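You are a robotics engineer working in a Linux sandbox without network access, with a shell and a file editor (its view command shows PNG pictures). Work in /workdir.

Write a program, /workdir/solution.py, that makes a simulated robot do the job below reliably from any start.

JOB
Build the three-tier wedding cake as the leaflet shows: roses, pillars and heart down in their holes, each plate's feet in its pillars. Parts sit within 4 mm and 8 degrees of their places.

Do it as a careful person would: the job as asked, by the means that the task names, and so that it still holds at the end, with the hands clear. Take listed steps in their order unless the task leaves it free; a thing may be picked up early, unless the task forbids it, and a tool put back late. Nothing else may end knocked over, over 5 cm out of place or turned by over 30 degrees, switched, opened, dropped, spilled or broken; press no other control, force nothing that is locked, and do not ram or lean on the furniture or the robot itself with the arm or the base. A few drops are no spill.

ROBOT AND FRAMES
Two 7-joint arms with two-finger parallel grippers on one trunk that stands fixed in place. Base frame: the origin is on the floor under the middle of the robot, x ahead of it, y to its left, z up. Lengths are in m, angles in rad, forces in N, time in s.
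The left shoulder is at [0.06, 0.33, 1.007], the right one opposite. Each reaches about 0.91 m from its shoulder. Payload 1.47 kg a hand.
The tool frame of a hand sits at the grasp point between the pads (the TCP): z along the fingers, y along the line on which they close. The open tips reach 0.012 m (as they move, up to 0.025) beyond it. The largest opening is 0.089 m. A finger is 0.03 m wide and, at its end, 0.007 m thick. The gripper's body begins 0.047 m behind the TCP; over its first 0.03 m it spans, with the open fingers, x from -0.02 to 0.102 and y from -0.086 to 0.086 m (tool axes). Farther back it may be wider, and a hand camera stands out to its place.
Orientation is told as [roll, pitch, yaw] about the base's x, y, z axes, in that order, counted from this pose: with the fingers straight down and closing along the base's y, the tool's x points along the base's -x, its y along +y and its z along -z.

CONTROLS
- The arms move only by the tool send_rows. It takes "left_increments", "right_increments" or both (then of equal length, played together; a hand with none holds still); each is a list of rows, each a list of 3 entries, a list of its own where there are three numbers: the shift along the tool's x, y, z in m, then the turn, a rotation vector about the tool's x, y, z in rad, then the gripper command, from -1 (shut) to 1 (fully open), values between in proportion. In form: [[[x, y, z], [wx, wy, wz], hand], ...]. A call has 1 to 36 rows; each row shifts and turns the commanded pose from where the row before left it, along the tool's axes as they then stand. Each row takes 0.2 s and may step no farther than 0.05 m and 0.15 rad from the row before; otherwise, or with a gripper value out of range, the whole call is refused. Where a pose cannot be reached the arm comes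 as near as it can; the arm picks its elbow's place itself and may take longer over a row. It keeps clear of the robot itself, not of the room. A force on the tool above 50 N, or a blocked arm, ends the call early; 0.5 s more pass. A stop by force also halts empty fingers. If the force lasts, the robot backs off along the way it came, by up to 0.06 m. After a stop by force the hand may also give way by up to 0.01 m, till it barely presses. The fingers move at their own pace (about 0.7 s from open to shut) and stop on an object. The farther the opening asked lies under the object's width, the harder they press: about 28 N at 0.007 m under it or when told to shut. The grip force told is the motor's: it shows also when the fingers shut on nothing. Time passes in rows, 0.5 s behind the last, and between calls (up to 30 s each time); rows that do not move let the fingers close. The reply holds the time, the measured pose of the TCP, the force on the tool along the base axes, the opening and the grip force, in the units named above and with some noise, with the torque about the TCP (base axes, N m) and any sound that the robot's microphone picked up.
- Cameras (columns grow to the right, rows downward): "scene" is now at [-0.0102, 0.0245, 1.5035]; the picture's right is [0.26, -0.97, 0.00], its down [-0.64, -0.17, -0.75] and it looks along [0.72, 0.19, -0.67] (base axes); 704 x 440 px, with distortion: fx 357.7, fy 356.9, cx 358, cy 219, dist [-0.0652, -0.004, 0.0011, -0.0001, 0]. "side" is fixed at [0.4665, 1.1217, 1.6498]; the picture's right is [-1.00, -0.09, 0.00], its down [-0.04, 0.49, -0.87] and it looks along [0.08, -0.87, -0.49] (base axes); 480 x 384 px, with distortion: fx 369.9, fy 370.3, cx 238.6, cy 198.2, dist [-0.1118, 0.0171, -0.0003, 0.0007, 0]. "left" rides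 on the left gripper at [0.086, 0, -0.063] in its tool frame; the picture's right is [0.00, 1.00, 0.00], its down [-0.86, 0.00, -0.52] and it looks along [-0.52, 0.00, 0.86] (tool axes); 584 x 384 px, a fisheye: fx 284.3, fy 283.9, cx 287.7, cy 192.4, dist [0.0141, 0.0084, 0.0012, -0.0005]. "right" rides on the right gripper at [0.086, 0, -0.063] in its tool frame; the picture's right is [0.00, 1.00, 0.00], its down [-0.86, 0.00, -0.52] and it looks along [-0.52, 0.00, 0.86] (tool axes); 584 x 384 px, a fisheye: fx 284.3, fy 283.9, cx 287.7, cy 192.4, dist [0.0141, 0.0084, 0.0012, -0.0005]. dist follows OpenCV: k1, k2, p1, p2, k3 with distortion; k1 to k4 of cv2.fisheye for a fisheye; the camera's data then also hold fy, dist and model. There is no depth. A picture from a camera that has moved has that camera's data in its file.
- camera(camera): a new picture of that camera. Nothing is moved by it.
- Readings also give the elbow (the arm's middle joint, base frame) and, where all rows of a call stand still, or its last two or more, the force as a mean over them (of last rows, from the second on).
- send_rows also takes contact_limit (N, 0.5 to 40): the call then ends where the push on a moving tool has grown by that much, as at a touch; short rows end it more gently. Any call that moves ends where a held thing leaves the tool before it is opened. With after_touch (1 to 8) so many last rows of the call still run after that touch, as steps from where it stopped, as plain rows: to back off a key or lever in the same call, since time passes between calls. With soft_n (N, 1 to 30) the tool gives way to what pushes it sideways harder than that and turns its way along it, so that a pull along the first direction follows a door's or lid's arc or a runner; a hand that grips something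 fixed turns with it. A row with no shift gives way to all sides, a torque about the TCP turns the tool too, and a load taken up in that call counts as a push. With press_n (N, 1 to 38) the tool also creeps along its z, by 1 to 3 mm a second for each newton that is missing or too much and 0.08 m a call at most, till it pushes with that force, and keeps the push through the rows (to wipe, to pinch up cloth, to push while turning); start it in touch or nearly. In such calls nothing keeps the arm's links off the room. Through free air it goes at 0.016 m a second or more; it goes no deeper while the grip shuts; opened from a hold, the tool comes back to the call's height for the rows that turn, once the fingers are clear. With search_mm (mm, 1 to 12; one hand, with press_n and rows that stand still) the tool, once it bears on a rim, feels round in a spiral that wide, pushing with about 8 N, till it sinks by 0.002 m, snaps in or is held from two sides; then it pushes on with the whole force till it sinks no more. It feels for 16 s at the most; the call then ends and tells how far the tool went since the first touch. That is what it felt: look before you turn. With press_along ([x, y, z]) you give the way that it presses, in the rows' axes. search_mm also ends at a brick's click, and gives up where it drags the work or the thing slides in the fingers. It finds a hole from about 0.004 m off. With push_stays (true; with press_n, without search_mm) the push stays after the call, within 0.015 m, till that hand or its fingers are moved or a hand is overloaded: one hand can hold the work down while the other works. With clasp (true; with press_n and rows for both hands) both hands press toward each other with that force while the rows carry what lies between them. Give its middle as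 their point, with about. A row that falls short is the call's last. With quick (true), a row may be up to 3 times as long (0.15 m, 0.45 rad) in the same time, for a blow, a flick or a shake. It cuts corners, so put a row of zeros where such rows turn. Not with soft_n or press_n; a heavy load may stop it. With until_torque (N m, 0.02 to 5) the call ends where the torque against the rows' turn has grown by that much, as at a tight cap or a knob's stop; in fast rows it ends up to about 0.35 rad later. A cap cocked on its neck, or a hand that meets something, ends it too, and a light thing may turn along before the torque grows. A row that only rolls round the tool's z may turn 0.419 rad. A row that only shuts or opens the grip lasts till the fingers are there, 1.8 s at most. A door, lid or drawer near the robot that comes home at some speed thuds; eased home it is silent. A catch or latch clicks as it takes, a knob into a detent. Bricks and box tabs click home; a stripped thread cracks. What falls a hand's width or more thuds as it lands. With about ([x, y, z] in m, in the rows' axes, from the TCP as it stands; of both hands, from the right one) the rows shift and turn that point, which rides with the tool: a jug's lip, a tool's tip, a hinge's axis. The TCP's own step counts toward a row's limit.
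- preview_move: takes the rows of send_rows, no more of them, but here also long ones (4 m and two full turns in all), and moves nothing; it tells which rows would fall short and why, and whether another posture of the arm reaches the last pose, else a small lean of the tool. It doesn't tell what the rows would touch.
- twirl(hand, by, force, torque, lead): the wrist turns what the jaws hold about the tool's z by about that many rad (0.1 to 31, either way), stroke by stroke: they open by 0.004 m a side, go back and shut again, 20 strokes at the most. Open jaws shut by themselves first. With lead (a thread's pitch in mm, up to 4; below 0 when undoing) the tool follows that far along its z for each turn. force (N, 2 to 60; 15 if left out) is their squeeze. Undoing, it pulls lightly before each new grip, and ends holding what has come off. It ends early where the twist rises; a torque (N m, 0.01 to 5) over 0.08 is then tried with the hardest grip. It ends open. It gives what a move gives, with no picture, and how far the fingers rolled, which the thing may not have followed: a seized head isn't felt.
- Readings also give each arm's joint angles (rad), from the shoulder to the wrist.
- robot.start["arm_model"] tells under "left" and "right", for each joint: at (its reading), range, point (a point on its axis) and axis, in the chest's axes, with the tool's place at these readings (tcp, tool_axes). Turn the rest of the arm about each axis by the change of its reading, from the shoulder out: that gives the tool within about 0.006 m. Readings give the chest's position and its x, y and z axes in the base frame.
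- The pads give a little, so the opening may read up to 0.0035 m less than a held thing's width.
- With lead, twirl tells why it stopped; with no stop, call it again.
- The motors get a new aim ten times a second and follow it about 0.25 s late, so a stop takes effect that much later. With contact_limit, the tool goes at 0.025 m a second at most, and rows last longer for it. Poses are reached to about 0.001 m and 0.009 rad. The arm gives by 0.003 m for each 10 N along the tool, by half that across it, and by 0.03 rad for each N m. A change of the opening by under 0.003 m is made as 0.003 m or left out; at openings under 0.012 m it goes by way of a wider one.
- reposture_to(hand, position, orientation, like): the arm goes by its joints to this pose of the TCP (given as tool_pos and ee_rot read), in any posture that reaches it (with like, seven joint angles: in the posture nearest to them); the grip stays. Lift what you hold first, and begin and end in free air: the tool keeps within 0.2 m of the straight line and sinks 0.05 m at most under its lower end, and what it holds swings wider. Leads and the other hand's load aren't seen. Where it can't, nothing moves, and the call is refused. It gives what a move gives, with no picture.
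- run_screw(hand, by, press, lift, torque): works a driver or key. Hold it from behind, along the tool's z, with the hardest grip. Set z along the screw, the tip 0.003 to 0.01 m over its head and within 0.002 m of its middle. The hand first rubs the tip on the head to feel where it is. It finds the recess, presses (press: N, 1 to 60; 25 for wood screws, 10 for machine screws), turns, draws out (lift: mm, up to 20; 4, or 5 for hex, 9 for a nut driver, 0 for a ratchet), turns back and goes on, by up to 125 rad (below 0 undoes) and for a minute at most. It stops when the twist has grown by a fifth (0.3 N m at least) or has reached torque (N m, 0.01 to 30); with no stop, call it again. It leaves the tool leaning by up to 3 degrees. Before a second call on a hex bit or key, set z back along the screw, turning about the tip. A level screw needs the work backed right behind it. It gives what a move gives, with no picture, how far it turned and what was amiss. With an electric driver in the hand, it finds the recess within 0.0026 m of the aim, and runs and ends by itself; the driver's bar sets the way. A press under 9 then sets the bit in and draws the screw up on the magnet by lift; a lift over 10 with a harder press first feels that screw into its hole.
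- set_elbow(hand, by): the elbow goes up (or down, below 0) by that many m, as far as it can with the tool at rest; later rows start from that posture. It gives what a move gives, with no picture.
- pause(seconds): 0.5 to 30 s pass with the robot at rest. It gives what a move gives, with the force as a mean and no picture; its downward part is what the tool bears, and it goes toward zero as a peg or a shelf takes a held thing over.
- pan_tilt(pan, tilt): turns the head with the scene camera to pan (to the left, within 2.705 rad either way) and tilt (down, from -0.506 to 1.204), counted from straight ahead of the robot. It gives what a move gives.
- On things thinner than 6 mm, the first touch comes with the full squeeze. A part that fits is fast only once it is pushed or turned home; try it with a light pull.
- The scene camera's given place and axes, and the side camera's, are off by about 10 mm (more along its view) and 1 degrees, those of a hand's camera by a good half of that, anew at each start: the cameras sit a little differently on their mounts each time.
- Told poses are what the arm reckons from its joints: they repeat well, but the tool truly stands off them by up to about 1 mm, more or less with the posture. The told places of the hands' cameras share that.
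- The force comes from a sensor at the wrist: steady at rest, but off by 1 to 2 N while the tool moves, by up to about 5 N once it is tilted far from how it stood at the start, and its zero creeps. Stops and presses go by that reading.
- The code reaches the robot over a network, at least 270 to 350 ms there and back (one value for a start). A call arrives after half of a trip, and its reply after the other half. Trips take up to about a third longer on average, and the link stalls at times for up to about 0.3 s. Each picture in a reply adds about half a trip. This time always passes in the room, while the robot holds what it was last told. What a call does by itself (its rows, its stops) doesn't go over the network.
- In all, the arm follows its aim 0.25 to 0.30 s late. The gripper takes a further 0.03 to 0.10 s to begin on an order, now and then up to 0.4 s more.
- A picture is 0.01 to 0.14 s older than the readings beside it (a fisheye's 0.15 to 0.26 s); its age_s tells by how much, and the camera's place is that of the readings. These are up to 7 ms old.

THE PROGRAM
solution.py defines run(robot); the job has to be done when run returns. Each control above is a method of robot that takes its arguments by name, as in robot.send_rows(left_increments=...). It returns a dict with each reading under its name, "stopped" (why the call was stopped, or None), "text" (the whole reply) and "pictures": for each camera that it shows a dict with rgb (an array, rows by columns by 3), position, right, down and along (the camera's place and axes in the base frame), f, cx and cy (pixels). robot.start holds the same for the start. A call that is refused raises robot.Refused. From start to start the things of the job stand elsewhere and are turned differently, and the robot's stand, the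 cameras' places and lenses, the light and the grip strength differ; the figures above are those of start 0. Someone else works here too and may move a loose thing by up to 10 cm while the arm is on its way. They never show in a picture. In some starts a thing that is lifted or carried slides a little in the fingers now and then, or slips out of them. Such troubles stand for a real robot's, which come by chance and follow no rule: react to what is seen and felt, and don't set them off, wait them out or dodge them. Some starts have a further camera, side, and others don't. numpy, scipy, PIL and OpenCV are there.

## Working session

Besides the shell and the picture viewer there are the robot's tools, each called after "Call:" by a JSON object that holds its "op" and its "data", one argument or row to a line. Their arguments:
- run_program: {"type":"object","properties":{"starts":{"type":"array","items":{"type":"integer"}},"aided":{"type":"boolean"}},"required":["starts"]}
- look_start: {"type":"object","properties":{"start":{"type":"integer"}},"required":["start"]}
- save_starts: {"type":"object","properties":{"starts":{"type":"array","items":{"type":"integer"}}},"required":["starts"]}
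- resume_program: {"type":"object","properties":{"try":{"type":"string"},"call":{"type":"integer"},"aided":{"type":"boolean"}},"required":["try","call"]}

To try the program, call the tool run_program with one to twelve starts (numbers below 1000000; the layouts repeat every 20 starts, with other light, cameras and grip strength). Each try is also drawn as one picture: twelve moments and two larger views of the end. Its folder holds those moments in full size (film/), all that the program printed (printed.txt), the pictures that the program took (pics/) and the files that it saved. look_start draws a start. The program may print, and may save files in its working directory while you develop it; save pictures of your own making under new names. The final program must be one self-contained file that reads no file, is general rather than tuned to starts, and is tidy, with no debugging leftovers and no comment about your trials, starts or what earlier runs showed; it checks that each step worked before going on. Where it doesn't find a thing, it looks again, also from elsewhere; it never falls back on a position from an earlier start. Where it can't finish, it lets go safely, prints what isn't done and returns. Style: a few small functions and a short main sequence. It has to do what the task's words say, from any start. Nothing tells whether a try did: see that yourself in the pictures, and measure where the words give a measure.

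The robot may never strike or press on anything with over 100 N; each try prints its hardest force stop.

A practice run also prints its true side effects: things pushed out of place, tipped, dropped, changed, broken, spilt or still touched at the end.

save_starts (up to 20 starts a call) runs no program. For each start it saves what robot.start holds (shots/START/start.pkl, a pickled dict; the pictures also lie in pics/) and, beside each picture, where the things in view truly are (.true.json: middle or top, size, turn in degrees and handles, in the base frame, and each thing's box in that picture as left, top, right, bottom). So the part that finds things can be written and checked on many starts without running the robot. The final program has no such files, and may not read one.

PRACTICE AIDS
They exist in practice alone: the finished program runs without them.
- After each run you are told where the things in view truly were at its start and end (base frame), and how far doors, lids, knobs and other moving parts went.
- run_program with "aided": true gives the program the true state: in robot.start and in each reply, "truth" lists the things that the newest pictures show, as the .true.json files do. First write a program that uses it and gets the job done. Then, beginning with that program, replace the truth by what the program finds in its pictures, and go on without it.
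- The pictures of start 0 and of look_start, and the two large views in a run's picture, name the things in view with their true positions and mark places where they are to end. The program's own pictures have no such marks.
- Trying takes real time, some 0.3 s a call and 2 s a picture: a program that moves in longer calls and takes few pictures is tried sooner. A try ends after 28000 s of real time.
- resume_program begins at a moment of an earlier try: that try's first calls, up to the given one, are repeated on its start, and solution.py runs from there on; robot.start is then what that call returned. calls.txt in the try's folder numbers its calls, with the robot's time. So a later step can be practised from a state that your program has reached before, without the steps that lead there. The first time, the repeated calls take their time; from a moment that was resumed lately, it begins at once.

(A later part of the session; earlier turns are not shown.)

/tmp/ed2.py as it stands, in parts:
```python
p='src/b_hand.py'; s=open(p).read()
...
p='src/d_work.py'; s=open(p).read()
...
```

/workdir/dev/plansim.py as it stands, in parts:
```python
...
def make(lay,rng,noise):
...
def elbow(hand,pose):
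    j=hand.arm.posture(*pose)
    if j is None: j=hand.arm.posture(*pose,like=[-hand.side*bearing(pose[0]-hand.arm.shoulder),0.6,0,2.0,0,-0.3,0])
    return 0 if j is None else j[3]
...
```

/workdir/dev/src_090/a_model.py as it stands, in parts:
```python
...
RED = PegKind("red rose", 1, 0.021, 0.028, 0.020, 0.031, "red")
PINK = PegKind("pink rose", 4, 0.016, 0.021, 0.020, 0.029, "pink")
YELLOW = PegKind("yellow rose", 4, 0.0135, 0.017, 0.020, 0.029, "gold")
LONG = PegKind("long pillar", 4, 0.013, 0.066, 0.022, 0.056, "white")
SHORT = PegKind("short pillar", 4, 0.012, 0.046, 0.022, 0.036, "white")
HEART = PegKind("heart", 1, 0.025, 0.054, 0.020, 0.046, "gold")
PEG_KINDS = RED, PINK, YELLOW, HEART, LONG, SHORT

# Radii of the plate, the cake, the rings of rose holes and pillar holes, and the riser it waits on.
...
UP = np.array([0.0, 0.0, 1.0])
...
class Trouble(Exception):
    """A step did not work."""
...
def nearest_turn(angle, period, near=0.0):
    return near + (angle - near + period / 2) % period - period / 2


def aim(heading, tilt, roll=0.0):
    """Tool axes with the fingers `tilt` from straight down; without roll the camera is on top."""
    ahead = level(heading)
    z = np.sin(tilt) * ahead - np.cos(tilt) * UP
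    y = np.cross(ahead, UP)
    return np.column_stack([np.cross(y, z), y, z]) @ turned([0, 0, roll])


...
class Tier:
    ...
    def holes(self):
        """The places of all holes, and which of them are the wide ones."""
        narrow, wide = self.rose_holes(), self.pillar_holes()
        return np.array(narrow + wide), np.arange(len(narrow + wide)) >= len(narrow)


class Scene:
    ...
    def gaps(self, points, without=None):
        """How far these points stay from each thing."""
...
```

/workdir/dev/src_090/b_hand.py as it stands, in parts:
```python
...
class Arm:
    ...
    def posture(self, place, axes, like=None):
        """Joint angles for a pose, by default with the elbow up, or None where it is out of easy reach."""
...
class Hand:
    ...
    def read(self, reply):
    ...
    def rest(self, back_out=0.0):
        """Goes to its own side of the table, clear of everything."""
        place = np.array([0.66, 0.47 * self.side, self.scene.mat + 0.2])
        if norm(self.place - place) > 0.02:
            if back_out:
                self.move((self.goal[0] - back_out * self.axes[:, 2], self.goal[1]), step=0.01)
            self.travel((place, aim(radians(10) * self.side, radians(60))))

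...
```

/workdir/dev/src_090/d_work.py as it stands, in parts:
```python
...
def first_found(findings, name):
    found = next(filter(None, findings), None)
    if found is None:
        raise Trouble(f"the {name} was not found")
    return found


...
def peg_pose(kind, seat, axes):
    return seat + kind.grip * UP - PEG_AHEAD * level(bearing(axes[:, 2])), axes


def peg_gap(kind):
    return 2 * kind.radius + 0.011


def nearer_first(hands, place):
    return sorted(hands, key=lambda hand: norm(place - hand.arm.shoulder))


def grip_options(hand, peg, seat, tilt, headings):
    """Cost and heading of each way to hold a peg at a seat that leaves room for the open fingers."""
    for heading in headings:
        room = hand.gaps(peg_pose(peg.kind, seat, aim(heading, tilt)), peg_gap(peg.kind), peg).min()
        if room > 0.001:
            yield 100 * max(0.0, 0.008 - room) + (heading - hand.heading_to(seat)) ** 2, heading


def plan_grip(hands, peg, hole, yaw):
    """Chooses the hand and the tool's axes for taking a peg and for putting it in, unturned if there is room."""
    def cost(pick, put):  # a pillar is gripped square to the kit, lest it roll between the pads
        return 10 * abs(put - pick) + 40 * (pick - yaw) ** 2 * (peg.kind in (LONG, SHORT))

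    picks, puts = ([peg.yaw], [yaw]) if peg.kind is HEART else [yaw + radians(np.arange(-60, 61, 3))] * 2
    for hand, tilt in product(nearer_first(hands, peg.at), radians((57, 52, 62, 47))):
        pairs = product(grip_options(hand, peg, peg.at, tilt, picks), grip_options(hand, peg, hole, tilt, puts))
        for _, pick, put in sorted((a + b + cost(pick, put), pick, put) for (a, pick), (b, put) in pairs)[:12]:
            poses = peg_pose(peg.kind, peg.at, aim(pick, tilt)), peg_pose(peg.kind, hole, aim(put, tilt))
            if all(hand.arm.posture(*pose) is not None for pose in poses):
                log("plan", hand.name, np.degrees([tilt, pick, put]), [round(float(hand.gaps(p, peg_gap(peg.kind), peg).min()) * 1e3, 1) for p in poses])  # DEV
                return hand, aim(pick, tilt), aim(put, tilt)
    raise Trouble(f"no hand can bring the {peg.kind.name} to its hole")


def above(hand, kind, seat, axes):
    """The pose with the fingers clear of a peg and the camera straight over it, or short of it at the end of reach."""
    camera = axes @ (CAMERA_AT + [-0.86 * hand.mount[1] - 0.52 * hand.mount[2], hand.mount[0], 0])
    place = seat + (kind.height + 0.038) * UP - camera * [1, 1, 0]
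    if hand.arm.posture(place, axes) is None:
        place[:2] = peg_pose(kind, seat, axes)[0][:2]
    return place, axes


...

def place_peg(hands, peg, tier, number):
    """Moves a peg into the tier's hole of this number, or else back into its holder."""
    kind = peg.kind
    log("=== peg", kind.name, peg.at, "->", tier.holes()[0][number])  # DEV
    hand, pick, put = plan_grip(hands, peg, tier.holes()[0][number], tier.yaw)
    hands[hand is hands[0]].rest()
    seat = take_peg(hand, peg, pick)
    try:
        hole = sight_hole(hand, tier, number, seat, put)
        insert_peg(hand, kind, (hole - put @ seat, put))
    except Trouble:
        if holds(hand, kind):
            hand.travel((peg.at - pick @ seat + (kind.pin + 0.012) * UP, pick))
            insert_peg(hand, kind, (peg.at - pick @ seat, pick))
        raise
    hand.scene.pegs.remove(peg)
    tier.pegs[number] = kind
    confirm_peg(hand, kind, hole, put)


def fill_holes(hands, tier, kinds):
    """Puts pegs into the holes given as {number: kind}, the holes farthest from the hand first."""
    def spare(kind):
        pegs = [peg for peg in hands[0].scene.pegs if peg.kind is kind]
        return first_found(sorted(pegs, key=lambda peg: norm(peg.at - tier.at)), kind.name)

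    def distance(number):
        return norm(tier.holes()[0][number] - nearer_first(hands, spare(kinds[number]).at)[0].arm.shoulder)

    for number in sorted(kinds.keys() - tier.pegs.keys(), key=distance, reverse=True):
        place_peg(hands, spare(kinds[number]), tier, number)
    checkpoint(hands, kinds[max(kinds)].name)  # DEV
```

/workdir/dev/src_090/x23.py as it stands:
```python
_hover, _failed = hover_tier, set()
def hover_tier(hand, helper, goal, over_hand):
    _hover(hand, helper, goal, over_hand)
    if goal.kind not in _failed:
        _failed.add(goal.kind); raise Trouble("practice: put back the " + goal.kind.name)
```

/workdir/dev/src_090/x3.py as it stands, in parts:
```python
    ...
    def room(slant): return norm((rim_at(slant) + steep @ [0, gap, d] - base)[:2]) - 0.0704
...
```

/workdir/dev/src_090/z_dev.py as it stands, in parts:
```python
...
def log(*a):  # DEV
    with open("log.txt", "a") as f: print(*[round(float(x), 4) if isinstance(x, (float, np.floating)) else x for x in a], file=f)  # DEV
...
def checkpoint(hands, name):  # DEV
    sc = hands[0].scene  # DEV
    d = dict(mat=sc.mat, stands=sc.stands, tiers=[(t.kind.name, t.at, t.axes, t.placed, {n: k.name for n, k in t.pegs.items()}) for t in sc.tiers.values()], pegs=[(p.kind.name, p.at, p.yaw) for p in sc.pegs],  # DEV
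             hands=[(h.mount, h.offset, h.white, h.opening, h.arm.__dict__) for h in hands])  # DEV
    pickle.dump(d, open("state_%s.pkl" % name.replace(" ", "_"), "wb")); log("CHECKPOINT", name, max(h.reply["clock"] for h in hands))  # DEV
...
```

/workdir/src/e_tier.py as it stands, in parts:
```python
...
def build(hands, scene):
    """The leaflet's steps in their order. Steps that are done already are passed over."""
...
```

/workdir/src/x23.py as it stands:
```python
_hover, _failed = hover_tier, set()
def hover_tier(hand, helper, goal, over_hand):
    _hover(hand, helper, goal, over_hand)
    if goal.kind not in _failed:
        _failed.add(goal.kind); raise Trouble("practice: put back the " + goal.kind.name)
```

```bash
cd /workdir && grep -A1 "=== peg .*pillar" runs/088_start186240/log.txt runs/088_start58321/log.txt | grep -v "^--" | cut -d/ -f2- | cut -c1-150; awk '/=== peg long pillar/{n++} n==1' runs/088_start186240/log.txt | grep -v "reposture\|picture" | sed 's/err.*F /F /' | cut -c1-150 | head -40; cat dev/endcheck.py
```

```text
088_start186240/log.txt:=== peg long pillar [0.6835 0.231  0.7621] -> [0.8146 0.0199 0.8221]
088_start186240/log.txt-plan left [57.     -0.1677 -0.1677] [8.3, 9.7]
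088_start186240/log.txt:=== peg long pillar [0.6835 0.294  0.7621] -> [0.8148 0.0934 0.8221]
088_start186240/log.txt-plan left [57.     -0.1677 -0.1677] [8.3, 9.7]
088_start186240/log.txt:=== peg long pillar [0.6835 0.3555 0.7621] -> [0.741  0.0201 0.8221]
088_start186240/log.txt-plan left [57.     -0.1677 -0.1677] [8.3, 11.7]
088_start186240/log.txt:=== peg long pillar [0.6835 0.417  0.7621] -> [0.7413 0.0936 0.8221]
088_start186240/log.txt-plan left [57.     -0.1677 -0.1677] [14.5, 11.7]
088_start58321/log.txt:=== peg long pillar [0.682  0.2085 0.7606] -> [ 0.8121 -0.005   0.8206]
088_start58321/log.txt-plan left [57.     -0.7618 -0.7618] [8.3, 9.7]
088_start58321/log.txt:=== peg long pillar [0.6835 0.27   0.7606] -> [0.8131 0.0686 0.8206]
088_start58321/log.txt-plan left [57.     -0.7618 -0.7618] [8.3, 9.7]
088_start58321/log.txt:=== peg long pillar [0.6835 0.333  0.7606] -> [ 0.7386 -0.004   0.8206]
088_start58321/log.txt-plan left [57.     -0.7618 -0.7618] [8.3, 11.7]
088_start58321/log.txt:=== peg long pillar [0.685  0.3945 0.7606] -> [0.7396 0.0695 0.8206]
088_start58321/log.txt-plan left [57.     -0.7618 -0.7618] [14.5, 11.7]
088_start58321/log.txt:=== peg short pillar [0.6175 0.2085 0.7606] -> [0.8009 0.0063 0.9466]
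088_start58321/log.txt-plan left [57.    -1.118 -1.118] [8.1, 1.9]
088_start58321/log.txt:=== peg short pillar [0.619  0.2715 0.7606] -> [0.8019 0.0572 0.9466]
088_start58321/log.txt-plan left [57.    -1.118 -1.118] [8.1, 1.9]
088_start58321/log.txt:=== peg short pillar [0.619  0.333  0.7606] -> [0.75   0.0073 0.9466]
088_start58321/log.txt-plan left [57.    -4.118 -4.118] [7.7, 4.3]
088_start58321/log.txt:=== peg short pillar [0.6205 0.3945 0.7606] -> [0.751  0.0582 0.9466]
088_start58321/log.txt-plan left [57.    -1.118 -1.118] [10.4, 3.0]
=== peg long pillar [0.6835 0.231  0.7621] -> [0.8146 0.0199 0.8221]
plan left [57.     -0.1677 -0.1677] [8.3, 9.7]
right rows 1 at [0.7055 0.0662 0.9121] F [-0.1 -0.2  0.2] gap 0.0424 t 239.8 G 0.1 
right rows 1 at [ 0.66   -0.4697  0.9393] F [-0.2  0.3  0.2] gap 0.0424 t 243.6 G 0.0 
left rows 1 at [0.687  0.2288 0.8662] F [ 0.7  1.4 -0.5] gap 0.0 t 246.9 G 22.6 
left rows 1 at [0.687  0.2288 0.8662] F [ 0.8  1.8 -0.4] gap 0.0367 t 248.3 G 0.1 
socket 0.7694 [-0.6  0.8 -0. ]
left rows 6 at [0.6716 0.2321 0.8178] F [ 0.7  1.5 -0.3] gap 0.0367 t 250.8 G 0.0 
left rows 1 at [0.6713 0.2322 0.8177] F [ 1.   1.2 -0.3] gap 0.0244 t 252.3 G 28.0 
left rows 4 at [0.6714 0.2319 0.8514] F [ 1.   2.  -0.9] gap 0.0244 t 254.3 G 28.2 
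left rows 4 at [0.6718 0.2323 0.9862] F [ 1.2  1.5 -0.5] gap 0.0239 t 256.3 G 28.0 
left rows 2 at [0.7279 0.0207 0.9412] F [ 1.1  1.5 -0.4] gap 0.0229 t 259.7 G 27.7 
refresh 3 [ 0.0778 -0.0878  0.0141] -0.1955 [ 0. -0.  0. -0. -0.  0.]
left rows 7 at [0.8037 0.02   0.9047] F [ 1.1  1.6 -0.7] gap 0.0229 t 262.4 G 28.0 
try [ 0. -0.  0.]
left rows 19 at [0.8033 0.02   0.8784] F [0.7 1.9 1.3] gap 0.0229 t 267.2 G 27.6 
probe long pillar [0. 0. 0.] short 0.6604 [-0.4  0.3  2. ]
left rows 1 at [0.8031 0.02   0.8771] F [ 1.3  1.7 -0.8] gap 0.0367 t 268.4 G 0.1 
left rows 7 at [0.8174 0.0181 0.9263] F [ 0.8  1.7 -0.6] gap 0.0367 t 270.7 G 0.0 
socket 0.7493 [-0.6  0.  -0. ]
import sys; sys.path.insert(0,'/workdir/dev')
from recal import *
from multiprocessing import Pool
S.log=lambda *a:0
def last(run,h):
    f=sorted(glob.glob(f'/workdir/runs/{run}/pics/*_{h.name}.png'))[-1].split('/')[-1][:-4]
    v=load_pic(run,f); v.hand=h; v.tool=tool(v.picture); return v
def job(run):
    sc=Scene(); L,_=recal(run,'left',sc); R,_=recal(run,'right',sc); b=sc.tiers[BOTTOM]
    goal=Tier(TOP,b.at+(LONG.height+MIDDLE.height+SHORT.height+TOP.height)*UP,b.yaw)
    t=measure_tier(last(run,L),goal); p,y=centre_peg(last(run,R),HEART,goal.at)
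    return '%-16s top off %s mm, turn %.1f | heart off %s mm, turn %.1f'%(run,((t.at-goal.at)[:2]*1e3).round(1),np.degrees(t.yaw-b.yaw),((p-goal.at)[:2]*1e3).round(1),np.degrees(y-b.yaw))
if __name__=='__main__':
    print('\n'.join(Pool(2).map(job,[d.split('/')[-1] for d in sorted(glob.glob('/workdir/runs/%s_*'%sys.argv[1]))])))
```

```bash
cd /workdir && cat > dev/rolls.py <<'E'
import glob,re,sys,collections,numpy as np
rows=[]
for f in sorted(glob.glob('/workdir/runs/*/log.txt')):
    L=open(f).read().split('\n'); cur=None; yaw=None
    for l in L:
        m=re.match(r'left bottom \[.*?\] (-?[\d.]+)',l)
        if m: yaw=float(m[1])
        if l.startswith('==='):
            cur=None
            if 'pillar' in l: cur=dict(run=f.split('/')[-2],kind=l.split()[2],gaps=[],yaw=yaw); rows.append(cur)
        elif cur is not None:
            m=re.match(r'plan (\w+) \[(.*?)\]',l)
            if m: cur['plan']=[float(x) for x in m[2].split()]
            m=re.search(r'gap ([\d.]+) t [\d.]+ G ([\d.]+)',l)
            if m and 0.018<float(m[1])<0.03 and float(m[2])>10: cur['gaps'].append(float(m[1])*1e3)
T=collections.defaultdict(list)
for r in rows:
    if r.get('plan') and r['gaps'] and r['yaw'] is not None:
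        T[r['kind'],round((r['plan'][1]-r['yaw'])/3)*3].append((r['gaps'][0],r['gaps'][-1]))
for k in sorted(T):
    a=np.array(T[k]); print(k,len(a),'first %.1f..%.1f med %.1f'%(a[:,0].min(),a[:,0].max(),np.median(a[:,0])),'| shrink>0.4:',int((a[:,0]-a[:,1]>0.4).sum()))
E
python dev/rolls.py
```

```text
('long', -12) 5 first 23.9..24.1 med 24.0 | shrink>0.4: 1
('long', -9) 20 first 23.9..24.4 med 24.0 | shrink>0.4: 3
('long', -6) 7 first 24.4..24.5 med 24.4 | shrink>0.4: 0
('long', -3) 6 first 24.3..24.4 med 24.4 | shrink>0.4: 0
('long', 0) 89 first 24.3..24.6 med 24.4 | shrink>0.4: 6
('long', 3) 34 first 24.3..24.5 med 24.4 | shrink>0.4: 2
('long', 6) 26 first 24.3..24.6 med 24.4 | shrink>0.4: 2
('long', 9) 9 first 24.1..24.5 med 24.4 | shrink>0.4: 0
('short', -15) 1 first 21.7..21.7 med 21.7 | shrink>0.4: 0
('short', -12) 44 first 20.8..22.1 med 22.0 | shrink>0.4: 5
('short', -9) 8 first 22.0..22.4 med 22.0 | shrink>0.4: 0
('short', -6) 10 first 22.3..22.5 med 22.4 | shrink>0.4: 0
('short', -3) 30 first 22.3..22.5 med 22.4 | shrink>0.4: 1
('short', 0) 39 first 22.2..22.5 med 22.4 | shrink>0.4: 2
('short', 3) 16 first 22.3..22.5 med 22.4 | shrink>0.4: 1
('short', 6) 22 first 22.2..22.5 med 22.4 | shrink>0.4: 0
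('short', 9) 23 first 22.1..22.5 med 22.4 | shrink>0.4: 0
('short', 12) 1 first 22.0..22.0 med 22.0 | shrink>0.4: 0
```

```bash
cd /workdir && cat dev/plansim.py; ls shots | wc -l; ls shots | head -30 | tr '\n' ' '
```

```text
import sys,glob,json,pickle,types,numpy as np
sys.path.insert(0,'/workdir')
import solution as S
from solution import *
from multiprocessing import Pool
S.log=lambda *a:0
np.set_printoptions(precision=1,suppress=True,linewidth=220)
def make(lay,rng,noise):
    T=json.load(open(glob.glob('/workdir/shots/%d/pics/*scene*.true.json'%lay)[0]))['things']
    start=pickle.load(open('/workdir/shots/%d/start.pkl'%lay,'rb')); sc=Scene(); sc.mat=0.7382
    W=float(sys.argv[3]); dyaw=radians(rng.uniform(-4,4))*W; sh=np.r_[rng.uniform(-.02,.02,2)*W,0]; c0=np.array(T[0]['centre'])
    g=lambda n:[c0+sh+turned(dyaw*UP)@(np.array(t['centre'])-c0) for t in T if n in t['name']]
    b=g('bottom')[0]; yaw=radians([t['yaw'] for t in T][0]+90)+dyaw; R=turned(yaw*UP)
    sc.tiers[BOTTOM]=Tier(BOTTOM,[*b[:2],0.8212],yaw)
    sc.tiers[MIDDLE]=Tier(MIDDLE,[*g('middle')[0][:2],sc.mat+.025+.06],yaw)
    sc.tiers[TOP]=Tier(TOP,np.r_[(b+R@[0.06,-0.26,0])[:2],sc.mat+.025+.056],yaw)
    seat=sc.mat+HOLDER_HEIGHT; off=R@[-0.065,0,0]; red=b+R@[-0.15,-0.164,0]
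    row=lambda dx:[red+R@[dx,-0.06*i,0] for i in range(1,5)]
    for k,ps in ((RED,[red]),(PINK,row(0)),(YELLOW,row(.07)),(LONG,g('long')),(SHORT,[p+off for p in g('long')]),(HEART,[red+R@[.07,0,0]])):
        sc.pegs+=[Peg(k,[*p[:2],seat]) for p in ps]
    for p in sc.pegs: p.true=p.at.copy(); p.at[:2]+=rng.normal(0,noise*(0.0007 if p.kind.colour=='white' else 0.0012),2)
    for p in sc.pegs[:9]: p.at[1]+=0.002
    sc.pegs[-1].yaw=yaw
    sc.stands=[(*t.at[:2],t.kind.riser,sc.mat+.025) for t in sc.tiers.values() if not t.placed]+[(*p.at[:2],.038,seat) for p in sc.pegs]
    rb=types.SimpleNamespace(start=start); return [Hand(rb,n,sc) for n in('left','right')],sc
def elbow(hand,pose):
    j=hand.arm.posture(*pose)
    if j is None: j=hand.arm.posture(*pose,like=[-hand.side*bearing(pose[0]-hand.arm.shoulder),0.6,0,2.0,0,-0.3,0])
    return 0 if j is None else j[3]
def job(a):
    lay,seed,noise=a; hands,sc=make(lay,np.random.default_rng(seed*20+lay),noise); rows=[]
    def place(hands,peg,tier,number):
        hole=tier.holes()[0][number]
        try:
            h,pick,put=S.plan_grip(hands,peg,hole,tier.yaw)
            gp=lambda s,a:h.gaps(peg_pose(peg.kind,s,a),peg_gap(peg.kind),peg).min()*1e3
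            est=gp(peg.at,pick); was=[p.at for p in sc.pegs]
            for p in sc.pegs: p.at=p.true
            true=gp(peg.at,pick)
            for p,w in zip(sc.pegs,was): p.at=w
            r=[np.degrees(bearing(pick[:,2])-tier.yaw),np.degrees(bearing(put[:,2])-tier.yaw),np.degrees(np.arccos(-pick[2,2])),est,true,gp(hole,put),100*elbow(h,peg_pose(peg.kind,hole,put)),100*elbow(h,S.above(h,peg.kind,hole,put))]
        except Trouble: r=[np.nan]*8
        rows.append((peg.kind.name,r)); sc.pegs.remove(peg); tier.pegs[number]=peg.kind
    def ptier(hands,tier,below,pillar):
        tier.at=below.at+(pillar.height+tier.kind.height)*UP; tier.placed=tier.handled=True
    S.place_peg,S.place_tier,S.checkpoint=place,ptier,lambda *a:0
    S.build(hands,sc); return rows
if __name__=='__main__':
    noise=float(sys.argv[1]); n=int(sys.argv[2])
    R=Pool(2).map(job,[(l,s,noise) for l in range(20) for s in range(n)]); A=np.array([[r for _,r in rows] for rows in R])
    print('name  fails turned | pick min/med/max | tilts | room est min, true min, put min | elbow put min, above min')
    for i,(nm,_) in enumerate(R[0]):
        a=A[:,i]; ok=a[~np.isnan(a[:,0])]
        print('%-13s'%nm,len(a)-len(ok),(abs(ok[:,0]-ok[:,1])>4).sum(),'|',np.percentile(ok[:,0],[0,50,100]),'|',np.unique(ok[:,2].round()),'|',ok[:,3:6].min(0),'|',ok[:,6:].min(0).round(),'| med room',np.median(ok[:,3:6],0))
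20
0 1 10 11 12 13 14 15 16 17 18 19 2 3 4 5 6 7 8 9 
```

```bash
cd /workdir && cat > dev/flatsim.py <<'E'
import sys; sys.argv=['x','0','1','0']; sys.path.insert(0,'/workdir/dev')
from plansim import *
def job2(lay):
    hands,sc=make(lay,np.random.default_rng(lay),0); out=[]
    def place(hands,peg,tier,number):
        hole=tier.holes()[0][number]
        if peg.kind in (LONG,SHORT):
            h=nearer_first(hands,peg.at)[0]; row=[]
            for d in (-22.5,0,22.5):
                for tilt in (47,57):
                    a=aim(tier.yaw+radians(d),radians(tilt))
                    gp=lambda s:h.gaps(peg_pose(peg.kind,s,a),peg_gap(peg.kind),peg).min()*1e3
                    row.append([gp(peg.at),gp(hole),100*min(elbow(h,peg_pose(peg.kind,hole,a)),elbow(h,peg_pose(peg.kind,peg.at,a)))])
            out.append((peg.kind.name,number,row))
        sc.pegs.remove(peg); tier.pegs[number]=peg.kind
    def ptier(hands,tier,below,pillar):
        tier.at=below.at+(pillar.height+tier.kind.height)*UP; tier.placed=tier.handled=True
    S.place_peg,S.place_tier,S.checkpoint=place,ptier,lambda *a:0
    S.build(hands,sc); return out
if __name__=='__main__':
    R=Pool(2).map(job2,range(20)); A=np.array([[r[2] for r in rows] for rows in R])
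    print('per heading -22.5,0,22.5 x tilt 47,57: min over layouts of (pick room, put room, elbow)')
    for i,r in enumerate(R[0]): print(r[0],r[1],' '.join('(%5.1f %5.1f %3d)'%tuple(x) for x in A[:,i].min(0)))
E
python dev/flatsim.py
```

```text
per heading -22.5,0,22.5 x tilt 47,57: min over layouts of (pick room, put room, elbow)
long pillar 8 ( -4.1  13.6 125) ( -4.1  14.8 135) (  7.2   9.8 115) (  8.3   9.7 127) ( 13.3   6.6  65) ( 11.6   9.5  86)
long pillar 5 ( -4.2   6.6 143) ( -4.3   9.5 151) (  6.5   9.8 138) (  7.9   9.7 147) ( 13.3   6.5 112) ( 11.6   6.4 123)
long pillar 7 ( -4.2   8.3 166) ( -4.3   8.7 173) (  6.5  14.8 158) (  7.9  11.7 166) ( 13.3  15.4 130) ( 11.6  16.5 137)
long pillar 6 ( 13.3  15.4 181) ( 11.6  16.5 187) ( 18.5  13.4 176) ( 14.5  11.7 183) ( 13.3   6.5 156) ( 11.6   6.4 163)
short pillar 7 ( -2.0   0.2 131) ( -2.1   0.5 145) (  7.9   0.6 121) (  8.1   1.9 136) (  8.8   7.0  75) ( 10.4   5.7  98)
short pillar 4 ( -2.2   7.0 143) ( -2.3   5.7 156) (  7.9   0.6 137) (  8.1   1.9 150) (  8.8  -6.7 106) ( 10.4  -8.7 122)
short pillar 6 ( -2.2   7.1 160) ( -2.3   5.7 171) (  7.9   0.6 150) (  8.1   3.0 162) (  8.8   0.6 119) ( 10.4   0.5 132)
short pillar 5 (  8.8   0.6 170) ( 10.4   0.5 180) (  8.8   0.6 163) ( 10.4   3.0 175) (  8.8  -6.7 140) ( 10.4  -8.7 151)
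```

```bash
cd /workdir && cat > dev/flatsim2.py <<'E'
import sys; sys.argv=['x','0','1','0']; sys.path.insert(0,'/workdir/dev')
from plansim import *
D=np.arange(-28.5,29,3)
def job2(lay):
    hands,sc=make(lay,np.random.default_rng(lay),0); out=[]
    def place(hands,peg,tier,number):
        hole=tier.holes()[0][number]
        if peg.kind in (LONG,SHORT):
            h=nearer_first(hands,peg.at)[0]; row=[]; far=max([p for p in sc.pegs if p.kind is peg.kind],key=lambda p:p.at[1])
            for d in D:
                a=aim(tier.yaw+radians(d),radians(57))
                gp=lambda s,p:h.gaps(peg_pose(peg.kind,s,a),peg_gap(peg.kind),p).min()*1e3
                row.append([gp(peg.at,peg),gp(far.at,far),gp(hole,peg)])
            out.append((peg.kind.name,number,row))
        sc.pegs.remove(peg); tier.pegs[number]=peg.kind
    def ptier(hands,tier,below,pillar):
        tier.at=below.at+(pillar.height+tier.kind.height)*UP; tier.placed=tier.handled=True
    S.place_peg,S.place_tier,S.checkpoint=place,ptier,lambda *a:0
    S.build(hands,sc); return out
if __name__=='__main__':
    R=Pool(2).map(job2,range(20)); A=np.array([[r[2] for r in rows] for rows in R]); print(set(tuple(r[1] for r in rows) for rows in R))
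    print(' '*20+''.join('%6.1f'%d for d in D))
    for i,r in enumerate(R[0]):
        for j,n in enumerate(('near','far','put')): print('%-13s%d %-5s'%(r[0],r[1],n)+''.join('%6.1f'%x for x in A[:,i,:,j].min(0)))
E
python dev/flatsim2.py
```

```text
{(8, 5, 7, 6, 7, 4, 6, 5)}
                     -28.5 -25.5 -22.5 -19.5 -16.5 -13.5 -10.5  -7.5  -4.5  -1.5   1.5   4.5   7.5  10.5  13.5  16.5  19.5  22.5  25.5  28.5
long pillar  8 near   -6.8  -5.5  -4.1  -3.0  -1.1  -0.1   0.6   2.7   4.9   7.4   8.3   8.3  10.5  12.9  14.5  13.6  12.8  11.6   9.9   8.8
long pillar  8 far     8.8   9.9  11.6  12.8  13.6  14.5  12.2   9.7   8.3   8.3   6.6   4.2   2.0   0.1  -0.1  -1.7  -3.4  -4.3  -6.0  -6.9
long pillar  8 put    14.8  14.8  14.8  14.8  14.4  13.0  11.7  10.0   9.7   9.7   9.7   9.7   9.7   9.7   9.7   9.7   9.7   9.5   8.6   7.8
long pillar  5 near   -6.9  -6.0  -4.3  -3.4  -1.7  -0.1   0.1   2.0   4.2   6.6   8.3   8.3   9.8  12.2  14.5  13.6  12.8  11.6   9.9   8.8
long pillar  5 far     8.8   9.9  11.6  12.8  13.6  14.5  12.2   9.7   8.3   8.3   6.6   4.2   2.0   0.1  -0.1  -1.7  -3.4  -4.3  -6.0  -6.9
long pillar  5 put     7.8   8.6   9.5   9.7   9.7   9.7   9.7   9.7   9.7   9.7   9.7   9.7  10.0  10.9  10.0   9.1   7.9   6.4   4.9   3.2
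long pillar  7 near   -6.9  -6.0  -4.3  -3.4  -1.7  -0.1   0.1   2.0   4.2   6.6   8.3   8.3   9.8  12.2  14.5  13.6  12.8  11.6   9.9   8.8
long pillar  7 far     8.8   9.9  11.6  12.8  13.6  14.5  12.2   9.7   8.3   8.3   6.6   4.2   2.0   0.1  -0.1  -1.7  -3.4  -4.3  -6.0  -6.9
long pillar  7 put     7.2   7.9   8.7   9.6  10.5  11.0  11.0  11.0  11.0  11.2  12.3  13.5  14.7  16.0  16.7  16.7  16.7  16.5  15.9  15.4
long pillar  6 near    8.8   9.9  11.6  12.8  13.6  14.5  14.5  14.5  14.5  14.5  14.5  14.5  14.5  14.5  14.5  13.6  12.8  11.6   9.9   8.8
long pillar  6 far     8.8   9.9  11.6  12.8  13.6  14.5  14.5  14.5  14.5  14.5  14.5  14.5  14.5  14.5  14.5  13.6  12.8  11.6   9.9   8.8
long pillar  6 put    15.4  15.9  16.5  16.7  16.7  16.7  16.0  14.7  13.5  12.3  11.2  11.0  11.0  10.9  10.0   9.1   7.9   6.4   4.9   3.2
short pillar 7 near   -4.8  -3.5  -2.1  -1.0  -0.0   1.0   2.5   4.4   6.5   8.1   8.1   9.5  10.4  10.4  10.4  10.4  10.4  10.4  10.4  10.4
short pillar 7 far    10.4  10.4  10.4  10.4  10.4  10.4  10.4  10.4   8.8   8.1   8.1   5.8   3.7   1.9   0.6  -0.2  -1.4  -2.3  -4.0  -4.9
short pillar 7 put     0.5   0.5   0.5   0.5   0.5   0.5   0.5   0.5   0.5   1.3   2.6   3.9   5.2   5.7   5.7   5.7   5.7   5.7   5.7   5.7
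short pillar 4 near   -4.9  -4.0  -2.3  -1.4  -0.2   0.6   2.0   3.8   5.9   8.1   8.1   8.9  10.4  10.4  10.4  10.4  10.4  10.4  10.4  10.4
short pillar 4 far    10.4  10.4  10.4  10.4  10.4  10.4  10.4  10.4   8.8   8.1   8.1   5.8   3.7   1.9   0.6  -0.2  -1.4  -2.3  -4.0  -4.9
short pillar 4 put     5.7   5.7   5.7   5.7   5.7   5.7   5.7   5.2   3.9   2.6   1.3   0.5  -0.3  -0.3  -1.4  -4.1  -6.7  -8.7  -8.7  -8.6
short pillar 6 near   -4.9  -4.0  -2.3  -1.4  -0.2   0.6   2.0   3.8   5.9   8.1   8.1   8.9  10.4  10.4  10.4  10.4  10.4  10.4  10.4  10.4
short pillar 6 far    10.4  10.4  10.4  10.4  10.4  10.4  10.4  10.4   8.8   8.1   8.1   5.8   3.7   1.9   0.6  -0.2  -1.4  -2.3  -4.0  -4.9
short pillar 6 put     5.7   5.7   5.7   5.7   5.7   5.7   5.7   5.7   4.9   3.6   2.3   1.1   0.5   0.5   0.5   0.5   0.5   0.5   0.5   0.5
short pillar 5 near   10.4  10.4  10.4  10.4  10.4  10.4  10.4  10.4  10.4  10.4  10.4  10.4  10.4  10.4  10.4  10.4  10.4  10.4  10.4  10.4
short pillar 5 far    10.4  10.4  10.4  10.4  10.4  10.4  10.4  10.4  10.4  10.4  10.4  10.4  10.4  10.4  10.4  10.4  10.4  10.4  10.4  10.4
short pillar 5 put     0.5   0.5   0.5   0.5   0.5   0.5   0.5   0.5   1.1   2.3   3.6   1.2  -0.3  -0.3  -1.4  -4.1  -6.7  -8.7  -8.7  -8.6
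```

```bash
cd /workdir && mkdir -p dev/src_095 && cp src/[a-e]_*.py src/z_dev.py dev/src_095/ && python - <<'E'
p='src/d_work.py'; s=open(p).read()
old=s[s.index("def plan_grip("):s.index("def above(")]
new='''def roll_cost(kind, turn):
    """A pillar is eight-sided. It may roll between the pads unless they meet two of its flats."""
    return min(2.0, 40 * nearest_turn(turn - np.pi / 8, np.pi / 4) ** 2) if kind in (LONG, SHORT) else 0.0


def plan_grip(hands, pegs, hole, yaw):
    """Chooses a peg, the hand, and the tool's axes for taking it and for putting it in, unturned if there is room."""
    first, kind = pegs[0], pegs[0].kind
    picks, puts = ([first.yaw], [yaw]) if kind is HEART else [yaw + radians(np.arange(-60, 61, 3))] * 2
    for hand, tilt in product(nearer_first(hands, first.at), radians((57, 52, 62, 47))):
        plans = [(a + b + 10 * abs(put - pick) + roll_cost(kind, pick - yaw) + (peg is not first), peg, pick, put)
                 for peg in pegs for (a, pick), (b, put) in product(grip_options(hand, peg, peg.at, tilt, picks),
                                                                    grip_options(hand, peg, hole, tilt, puts))]
        for _, peg, pick, put in sorted(plans, key=lambda plan: plan[0])[:12]:
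            poses = peg_pose(kind, peg.at, aim(pick, tilt)), peg_pose(kind, hole, aim(put, tilt))
            if all(hand.arm.posture(*pose) is not None for pose in poses):
                log("plan", hand.name, np.degrees([tilt, pick, put]), [round(float(hand.gaps(p, peg_gap(peg.kind), peg).min()) * 1e3, 1) for p in poses], peg.at)  # DEV
                return peg, hand, aim(pick, tilt), aim(put, tilt)
    raise Trouble(f"no hand can bring the {kind.name} to its hole")


'''
s=s.replace(old,new)
old=s[s.index("def place_peg("):s.index("    hands[hand is hands[0]].rest()")]
new='''def place_peg(hands, pegs, tier, number):
    """Moves one of these pegs, best the first, into the tier's hole of this number, or else back into its holder."""
    kind = pegs[0].kind
    log("=== peg", kind.name, pegs[0].at, "->", tier.holes()[0][number])  # DEV
    peg, hand, pick, put = plan_grip(hands, pegs, tier.holes()[0][number], tier.yaw)
'''
s=s.replace(old,new)
old=s[s.index("    def spare(kind):"):s.index("    checkpoint(hands, kinds[max")]
new='''    def spares(kind):
        pegs = [peg for peg in hands[0].scene.pegs if peg.kind is kind]
        return first_found([sorted(pegs, key=lambda peg: norm(peg.at - tier.at))], kind.name)

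    def distance(number):
        return norm(tier.holes()[0][number] - nearer_first(hands, spares(kinds[number])[0].at)[0].arm.shoulder)

    for number in sorted(kinds.keys() - tier.pegs.keys(), key=distance, reverse=True):
        place_peg(hands, spares(kinds[number]), tier, number)
'''
s=s.replace(old,new)
open(p,'w').write(s)
p='src/a_model.py'; s=open(p).read()
s=s.replace('0.046, 0.022, 0.036, "white"','0.046, 0.022, 0.038, "white"'); open(p,'w').write(s)
p='dev/plansim.py'; s=open(p).read()
s=s.replace("def place(hands,peg,tier,number):\n        hole=tier.holes()[0][number]","def place(hands,pegs,tier,number):\n        hole=tier.holes()[0][number]; peg=pegs[0]")
s=s.replace("h,pick,put=S.plan_grip(hands,peg,hole,tier.yaw)","peg,h,pick,put=S.plan_grip(hands,pegs,hole,tier.yaw)")
s=s.replace("100*elbow(h,S.above(h,peg.kind,hole,put))]","100*elbow(h,S.above(h,peg.kind,hole,put)),pegs.index(peg)]").replace("[np.nan]*8","[np.nan]*9").replace("ok[:,6:].min(0).round(),","ok[:,6:8].min(0).round(),'| idx',np.bincount(ok[:,8].astype(int)),")
open(p,'w').write(s)
E
./mk.sh && time python dev/plansim.py 1 2 1
```

```text
1489 solution.py
name  fails turned | pick min/med/max | tilts | room est min, true min, put min | elbow put min, above min
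pink rose     0 0 | [-6.  9. 24.] | [57. 62.] | [1.5 1.1 4. ] | [75. 77.] | idx [40] | med room [3.3 3.7 4. ]
pink rose     0 0 | [ 6.  9. 12.] | [57.] | [3.5 1.6 4. ] | [85. 77.] | idx [40] | med room [4. 4. 4.]
red rose      0 0 | [18. 24. 30.] | [57.] | [6.7 6.7 6.7] | [131. 121.] | idx [40] | med room [6.7 6.7 6.7]
pink rose     0 0 | [ 6.  9. 12.] | [57.] | [3.8 1.6 4. ] | [149. 141.] | idx [40] | med room [4. 4. 4.]
pink rose     0 0 | [ 9. 12. 21.] | [57.] | [4. 4. 4.] | [169. 162.] | idx [40] | med room [4. 4. 4.]
long pillar   0 0 | [18. 21. 21.] | [57.] | [10.  12.4  9.7] | [75. 75.] | idx [40] | med room [12.2 12.4  9.7]
long pillar   0 0 | [21. 21. 21.] | [57.] | [10.7 12.4  7.2] | [113. 103.] | idx [40] | med room [12.5 12.4  7.2]
long pillar   0 0 | [21. 21. 21.] | [57.] | [ 9.6 12.4 16.7] | [127. 120.] | idx [40] | med room [11.9 12.4 16.7]
long pillar   0 0 | [-21. -21. -21.] | [57.] | [10.3 12.4 16.7] | [180. 173.] | idx [40] | med room [11.9 12.4 16.7]
yellow rose   0 0 | [18. 30. 51.] | [57.] | [1.1 1.3 3.7] | [86. 75.] | idx [40] | med room [2.5 3.7 3.7]
yellow rose   0 0 | [15. 18. 24.] | [57.] | [3.7 3.7 3.7] | [114.  95.] | idx [40] | med room [3.7 3.7 3.7]
yellow rose   0 0 | [ 9. 12. 21.] | [57.] | [3.7 3.7 3.7] | [146. 134.] | idx [40] | med room [3.7 3.7 3.7]
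yellow rose   0 0 | [ 9. 12. 18.] | [57.] | [3.7 3.7 3.7] | [159. 148.] | idx [40] | med room [3.7 3.7 3.7]
short pillar  0 0 | [21. 21. 21.] | [57.] | [12.4 12.4  7.7] | [79. 63.] | idx [40] | med room [12.4 12.4  7.7]
short pillar  0 0 | [-24. -21. -18.] | [57.] | [ 1.1 -0.2  6.5] | [147. 132.] | idx [ 6  0 34] | med room [12.4 12.4  7.2]
short pillar  0 0 | [-21. -21.  21.] | [57.] | [ 1.1 -0.1  2.5] | [135. 122.] | idx [ 8 32] | med room [12.4 12.4  7.7]
short pillar  0 0 | [-21. -21. -21.] | [57.] | [12.4 12.4  2.5] | [174. 162.] | idx [40] | med room [12.4 12.4  2.5]
heart         0 0 | [-0.  0.  0.] | [57.] | [22.4 22.4 22.4] | [101.  76.] | idx [40] | med room [22.4 22.4 22.4]
real	2m4.843s
user	3m53.496s
sys	0m3.644s
```

```bash
cd /workdir && python - <<'E'
p='src/d_work.py'; s=open(p).read()
old=s[s.index("        plans = [(a + b"):s.index("        for _, peg, pick, put in sorted(plans")]
new='''        takes = [(cost + roll_cost(kind, pick - yaw) + 0.2 * (peg is not first), peg, pick)
                 for peg in pegs for cost, pick in grip_options(hand, peg, peg.at, tilt, picks)]
        plans = [(a + b + 10 * abs(put - pick), peg, pick, put)
                 for (a, peg, pick), (b, put) in product(takes, grip_options(hand, first, hole, tilt, puts))]
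'''
s=s.replace(old,new); open(p,'w').write(s)
E
./mk.sh && time python dev/plansim.py 1 2 1
```

```text
1490 solution.py
name  fails turned | pick min/med/max | tilts | room est min, true min, put min | elbow put min, above min
pink rose     0 0 | [-54.   9.  24.] | [57. 62.] | [1.5 1.5 4. ] | [75. 77.] | idx [36  2  1  1] | med room [3.6 3.7 4. ]
pink rose     0 0 | [ 6.  9. 21.] | [57.] | [2.6 1.6 4. ] | [88. 77.] | idx [40] | med room [4. 4. 4.]
red rose      0 0 | [18. 24. 30.] | [57.] | [6.7 6.7 6.7] | [131. 121.] | idx [40] | med room [6.7 6.7 6.7]
pink rose     0 0 | [ 6.  9. 12.] | [57.] | [3.8 1.6 4. ] | [149. 141.] | idx [40] | med room [4. 4. 4.]
pink rose     0 0 | [ 9. 12. 21.] | [57.] | [4. 4. 4.] | [169. 162.] | idx [40] | med room [4. 4. 4.]
long pillar   0 0 | [-21. -21. -21.] | [57.] | [10.3 12.4 14.8] | [125. 114.] | idx [ 0  0  0 40] | med room [11.9 12.4 14.8]
long pillar   0 0 | [-21. -21. -21.] | [57.] | [ 9.3 12.4  9.7] | [141. 132.] | idx [ 0  0 40] | med room [12.2 12.4  9.7]
long pillar   0 0 | [-21. -21. -21.] | [57.] | [10.6 12.4  9.1] | [165. 158.] | idx [ 0 40] | med room [12.5 12.4  9.1]
long pillar   0 0 | [-21. -21. -21.] | [57.] | [ 9.9 12.4 16.7] | [180. 173.] | idx [40] | med room [12.3 12.4 16.7]
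yellow rose   0 0 | [12.  19.5 30. ] | [57.] | [2.5 1.3 3.7] | [91. 78.] | idx [20 20] | med room [3.7 3.7 3.7]
yellow rose   0 0 | [12. 18. 30.] | [57.] | [1.5 3.7 3.7] | [116.  98.] | idx [27 13] | med room [3.7 3.7 3.7]
yellow rose   0 0 | [ 6. 12. 21.] | [57.] | [3.7 3.7 3.7] | [146. 134.] | idx [27 13] | med room [3.7 3.7 3.7]
yellow rose   0 0 | [ 9. 15. 51.] | [57.] | [1.1 3.7 3.7] | [159. 148.] | idx [40] | med room [3.7 3.7 3.7]
short pillar  0 0 | [-21.  21.  21.] | [57.] | [12.4 12.4  2.5] | [89. 75.] | idx [21  0  0 19] | med room [12.4 12.4  7.7]
short pillar  0 0 | [-24. -21. -21.] | [57.] | [12.4 12.4  7.2] | [147. 132.] | idx [ 0  0 40] | med room [12.4 12.4  7.2]
short pillar  0 0 | [-21. -21. -21.] | [57.] | [12.4 12.4  7.7] | [163. 151.] | idx [ 0 40] | med room [12.4 12.4  7.7]
short pillar  0 0 | [-21. -21. -21.] | [57.] | [12.4 12.4  2.5] | [174. 162.] | idx [40] | med room [12.4 12.4  2.5]
heart         0 0 | [-0.  0.  0.] | [57.] | [22.4 22.4 22.4] | [101.  76.] | idx [40] | med room [22.4 22.4 22.4]
real	1m28.448s
user	2m48.042s
sys	0m3.037s
```

```bash
cd /workdir && python - <<'E'
p='src/d_work.py'; s=open(p).read()
old=s[s.index("def plan_grip("):s.index("def above(")]
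new='''def plan_grip(hands, pegs, hole, yaw):
    """Chooses a peg, the hand, and the tool's axes for taking it and for putting it in, unturned if there is room."""
    first, kind = pegs[0], pegs[0].kind
    picks, puts = ([first.yaw], [yaw]) if kind is HEART else [yaw + radians(np.arange(-60, 61, 3))] * 2
    for hand, tilt in product(nearer_first(hands, first.at), radians((57, 52, 62, 47))):
        takes = [(cost + roll_cost(kind, pick - yaw), peg, pick) for peg in (pegs if kind in PILLARS else [first])
                 for cost, pick in grip_options(hand, peg, peg.at, tilt, picks)]
        plans = [(a + b + 10 * abs(put - pick), peg, pick, put)
                 for (a, peg, pick), (b, put) in product(takes, grip_options(hand, first, hole, tilt, puts))]
        for _, peg, pick, put in sorted(plans, key=lambda plan: plan[0])[:12]:
            poses = peg_pose(kind, peg.at, aim(pick, tilt)), peg_pose(kind, hole, aim(put, tilt))
            if all(hand.arm.posture(*pose) is not None for pose in poses):
                log("plan", hand.name, np.degrees([tilt, pick, put]), [round(float(hand.gaps(p, peg_gap(peg.kind), peg).min()) * 1e3, 1) for p in poses], peg.at)  # DEV
                return peg, hand, aim(pick, tilt), aim(put, tilt)
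    raise Trouble(f"no hand can bring the {kind.name} to its hole")


'''
s=s.replace(old,new).replace("if kind in (LONG, SHORT) else 0.0","if kind in PILLARS else 0.0")
s=s.replace('"""Moves one of these pegs, best the first, into','"""Moves one of these pegs into')
open(p,'w').write(s)
p='src/a_model.py'; s=open(p).read()
s=s.replace('PEG_KINDS = RED, PINK, YELLOW, HEART, LONG, SHORT\n','PILLARS = LONG, SHORT\nPEG_KINDS = (RED, PINK, YELLOW, HEART) + PILLARS\n'); open(p,'w').write(s)
E
./mk.sh && time python dev/plansim.py 1 2 1 | grep "name\|pillar"; cat >> src/x23.py <<'E'
_firm, _tried = lifts_firmly, []
def lifts_firmly(hand, rim):
    ok = _firm(hand, rim); log("NOTE firm", ok, rim.push)
    _tried.append(1)
    return ok and len(_tried) > 1
E
./mk.sh x23.py
```

```text
1491 solution.py
name  fails turned | pick min/med/max | tilts | room est min, true min, put min | elbow put min, above min
long pillar   0 0 | [-21. -21. -21.] | [57.] | [10.3 12.4 14.8] | [125. 114.] | idx [ 0  0  0 40] | med room [11.9 12.4 14.8]
long pillar   0 0 | [-21. -21. -21.] | [57.] | [ 9.3 12.4  9.7] | [141. 132.] | idx [ 0  0 40] | med room [12.2 12.4  9.7]
long pillar   0 0 | [-21. -21. -21.] | [57.] | [10.6 12.4  9.1] | [165. 158.] | idx [ 0 40] | med room [12.5 12.4  9.1]
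long pillar   0 0 | [-21. -21. -21.] | [57.] | [ 9.9 12.4 16.7] | [180. 173.] | idx [40] | med room [12.3 12.4 16.7]
short pillar  0 0 | [-21. -21.  21.] | [57.] | [12.4 12.4  2.5] | [99. 75.] | idx [ 7  0  0 33] | med room [12.4 12.4  2.5]
short pillar  0 0 | [-24.  -22.5 -21. ] | [57.] | [12.4 12.4  7.2] | [147. 132.] | idx [ 0  0 40] | med room [12.4 12.4  7.5]
short pillar  0 0 | [-21. -21. -21.] | [57.] | [12.4 12.4  7.7] | [163. 151.] | idx [ 0 40] | med room [12.4 12.4  7.7]
short pillar  0 0 | [-21. -21. -21.] | [57.] | [12.4 12.4  2.5] | [174. 162.] | idx [40] | med room [12.4 12.4  2.5]
1501 solution.py
real	1m6.603s
user	2m7.210s
sys	0m1.879s
```

Call:
{"op": "run_program", "data": {
  "starts": [186240,27342]
}}

```text
start 186240: the program ran to its end; ended at 1077 s after 634 calls; force stops 0; side effects: none; picture: runs/096_start186240/film.png
truly, at the start (base frame, m): bottom cake tier middle [0.777, 0.056, 0.779], turned -90.0 degrees; pink sugar rose middle [0.626, -0.348, 0.762], turned -90.0 degrees; pink sugar rose middle [0.626, -0.288, 0.762], turned -90.0 degrees; pink sugar rose middle [0.626, -0.228, 0.762], turned -90.0 degrees; pink sugar rose middle [0.627, -0.168, 0.762], turned -90.0 degrees; large red sugar rose middle [0.627, -0.108, 0.765], turned -90.0 degrees; long pillar middle [0.683, 0.232, 0.783], turned -90.0 degrees; long pillar middle [0.683, 0.294, 0.783], turned -90.0 degrees; long pillar middle [0.683, 0.356, 0.783], turned -90.0 degrees; long pillar middle [0.683, 0.418, 0.783], turned -90.0 degrees; middle cake tier middle [0.823, 0.321, 0.79], turned -90.0 degrees; small yellow sugar rose middle [0.696, -0.348, 0.76], turned -90.0 degrees; small yellow sugar rose middle [0.696, -0.288, 0.76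], turned -90.0 degrees; small yellow sugar rose middle [0.696, -0.228, 0.76], turned -90.0 degrees; small yellow sugar rose middle [0.697, -0.168, 0.76], turned -90.0 degrees; short pillar middle [0.618, 0.232, 0.773], turned -90.0 degrees
truly, at the end (base frame, m): bottom cake tier middle [0.777, 0.056, 0.779], turned -90.0 degrees; pink sugar rose middle [0.699, 0.056, 0.822], turned -90.0 degrees; pink sugar rose middle [0.778, -0.022, 0.822], turned -90.0 degrees; pink sugar rose middle [0.778, 0.136, 0.822], turned -91.0 degrees; pink sugar rose middle [0.856, 0.057, 0.822], turned -95.0 degrees; large red sugar rose middle [0.778, 0.057, 0.825], turned -90.0 degrees; long pillar middle [0.74, 0.093, 0.843], turned -89.0 degrees; long pillar middle [0.74, 0.019, 0.843], turned -89.0 degrees; long pillar middle [0.814, 0.093, 0.843], turned -90.0 degrees; long pillar middle [0.813, 0.019, 0.843], turned -90.0 degrees; middle cake tier middle [0.776, 0.056, 0.913], turned -90.0 degrees; small yellow sugar rose middle [0.724, 0.057, 0.945], turned -90.0 degrees; small yellow sugar rose middle [0.777, 0.005, 0.945], turned -90.0 degrees; small yellow sugar rose middle [0.776, 0.108, 0.945], turned -85.0 degrees; short pillar middle [0.751, 0.082, 0.958], turned -89.0 degrees; short pillar middle [0.751, 0.031, 0.958], turned -90.0 degrees
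Trouble: practice: put back the middle tier
Trouble: practice: put back the top tier
The cake is built.

start 27342: the program ran to its end; ended at 1314 s after 784 calls; force stops 0; side effects: none; picture: runs/096_start27342/film.png
truly, at the start (base frame, m): bottom cake tier middle [0.784, 0.051, 0.779], turned -88.0 degrees; pink sugar rose middle [0.645, -0.358, 0.762], turned -88.0 degrees; pink sugar rose middle [0.644, -0.298, 0.762], turned -88.0 degrees; pink sugar rose middle [0.642, -0.238, 0.762], turned -88.0 degrees; pink sugar rose middle [0.64, -0.178, 0.762], turned -88.0 degrees; large red sugar rose middle [0.639, -0.118, 0.765], turned -88.0 degrees; long pillar middle [0.684, 0.223, 0.783], turned -88.0 degrees; long pillar middle [0.682, 0.285, 0.783], turned -88.0 degrees; long pillar middle [0.68, 0.347, 0.783], turned -88.0 degrees; long pillar middle [0.679, 0.409, 0.783], turned -88.0 degrees; middle cake tier middle [0.821, 0.317, 0.79], turned -88.0 degrees; small yellow sugar rose middle [0.715, -0.356, 0.76], turned -88.0 degrees; small yellow sugar rose middle [0.714, -0.296, 0.76], turned -88.0 degrees; small yellow sugar rose middle [0.712, -0.236, 0.76], turned -88.0 degrees; small yellow sugar rose middle [0.71, -0.176, 0.76], turned -88.0 degrees; short pillar middle [0.619, 0.221, 0.773], turned -88.0 degrees
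truly, at the end (base frame, m): bottom cake tier middle [0.784, 0.051, 0.779], turned -88.0 degrees; pink sugar rose middle [0.705, 0.049, 0.822], turned -91.0 degrees; pink sugar rose middle [0.786, -0.028, 0.822], turned -92.0 degrees; pink sugar rose middle [0.782, 0.131, 0.822], turned -88.0 degrees; pink sugar rose middle [0.864, 0.053, 0.822], turned -88.0 degrees; large red sugar rose middle [0.785, 0.052, 0.825], turned -88.0 degrees; long pillar middle [0.746, 0.086, 0.843], turned -87.0 degrees; long pillar middle [0.749, 0.013, 0.843], turned -87.0 degrees; long pillar middle [0.82, 0.089, 0.843], turned -88.0 degrees; long pillar middle [0.822, 0.015, 0.843], turned -86.0 degrees; middle cake tier middle [0.785, 0.05, 0.913], turned -88.0 degrees; small yellow sugar rose middle [0.733, 0.049, 0.945], turned -89.0 degrees; small yellow sugar rose middle [0.787, -0.001, 0.945], turned -91.0 degrees; small yellow sugar rose middle [0.783, 0.102, 0.945], turned -86.0 degrees; small yellow sugar rose middle [0.837, 0.052, 0.945], turned -86.0 degrees; short pillar middle [0.759, 0.075, 0.958], turned -87.0 degrees
Trouble: practice: put back the middle tier
Trouble: practice: put back the top tier
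Trouble: the top tier is not where it should be
Trouble: the top tier is not where it should be
Trouble: the top tier is not where it should be
Trouble: the top tier is not where it should be
Not in place: 1 x heart, top tier
```

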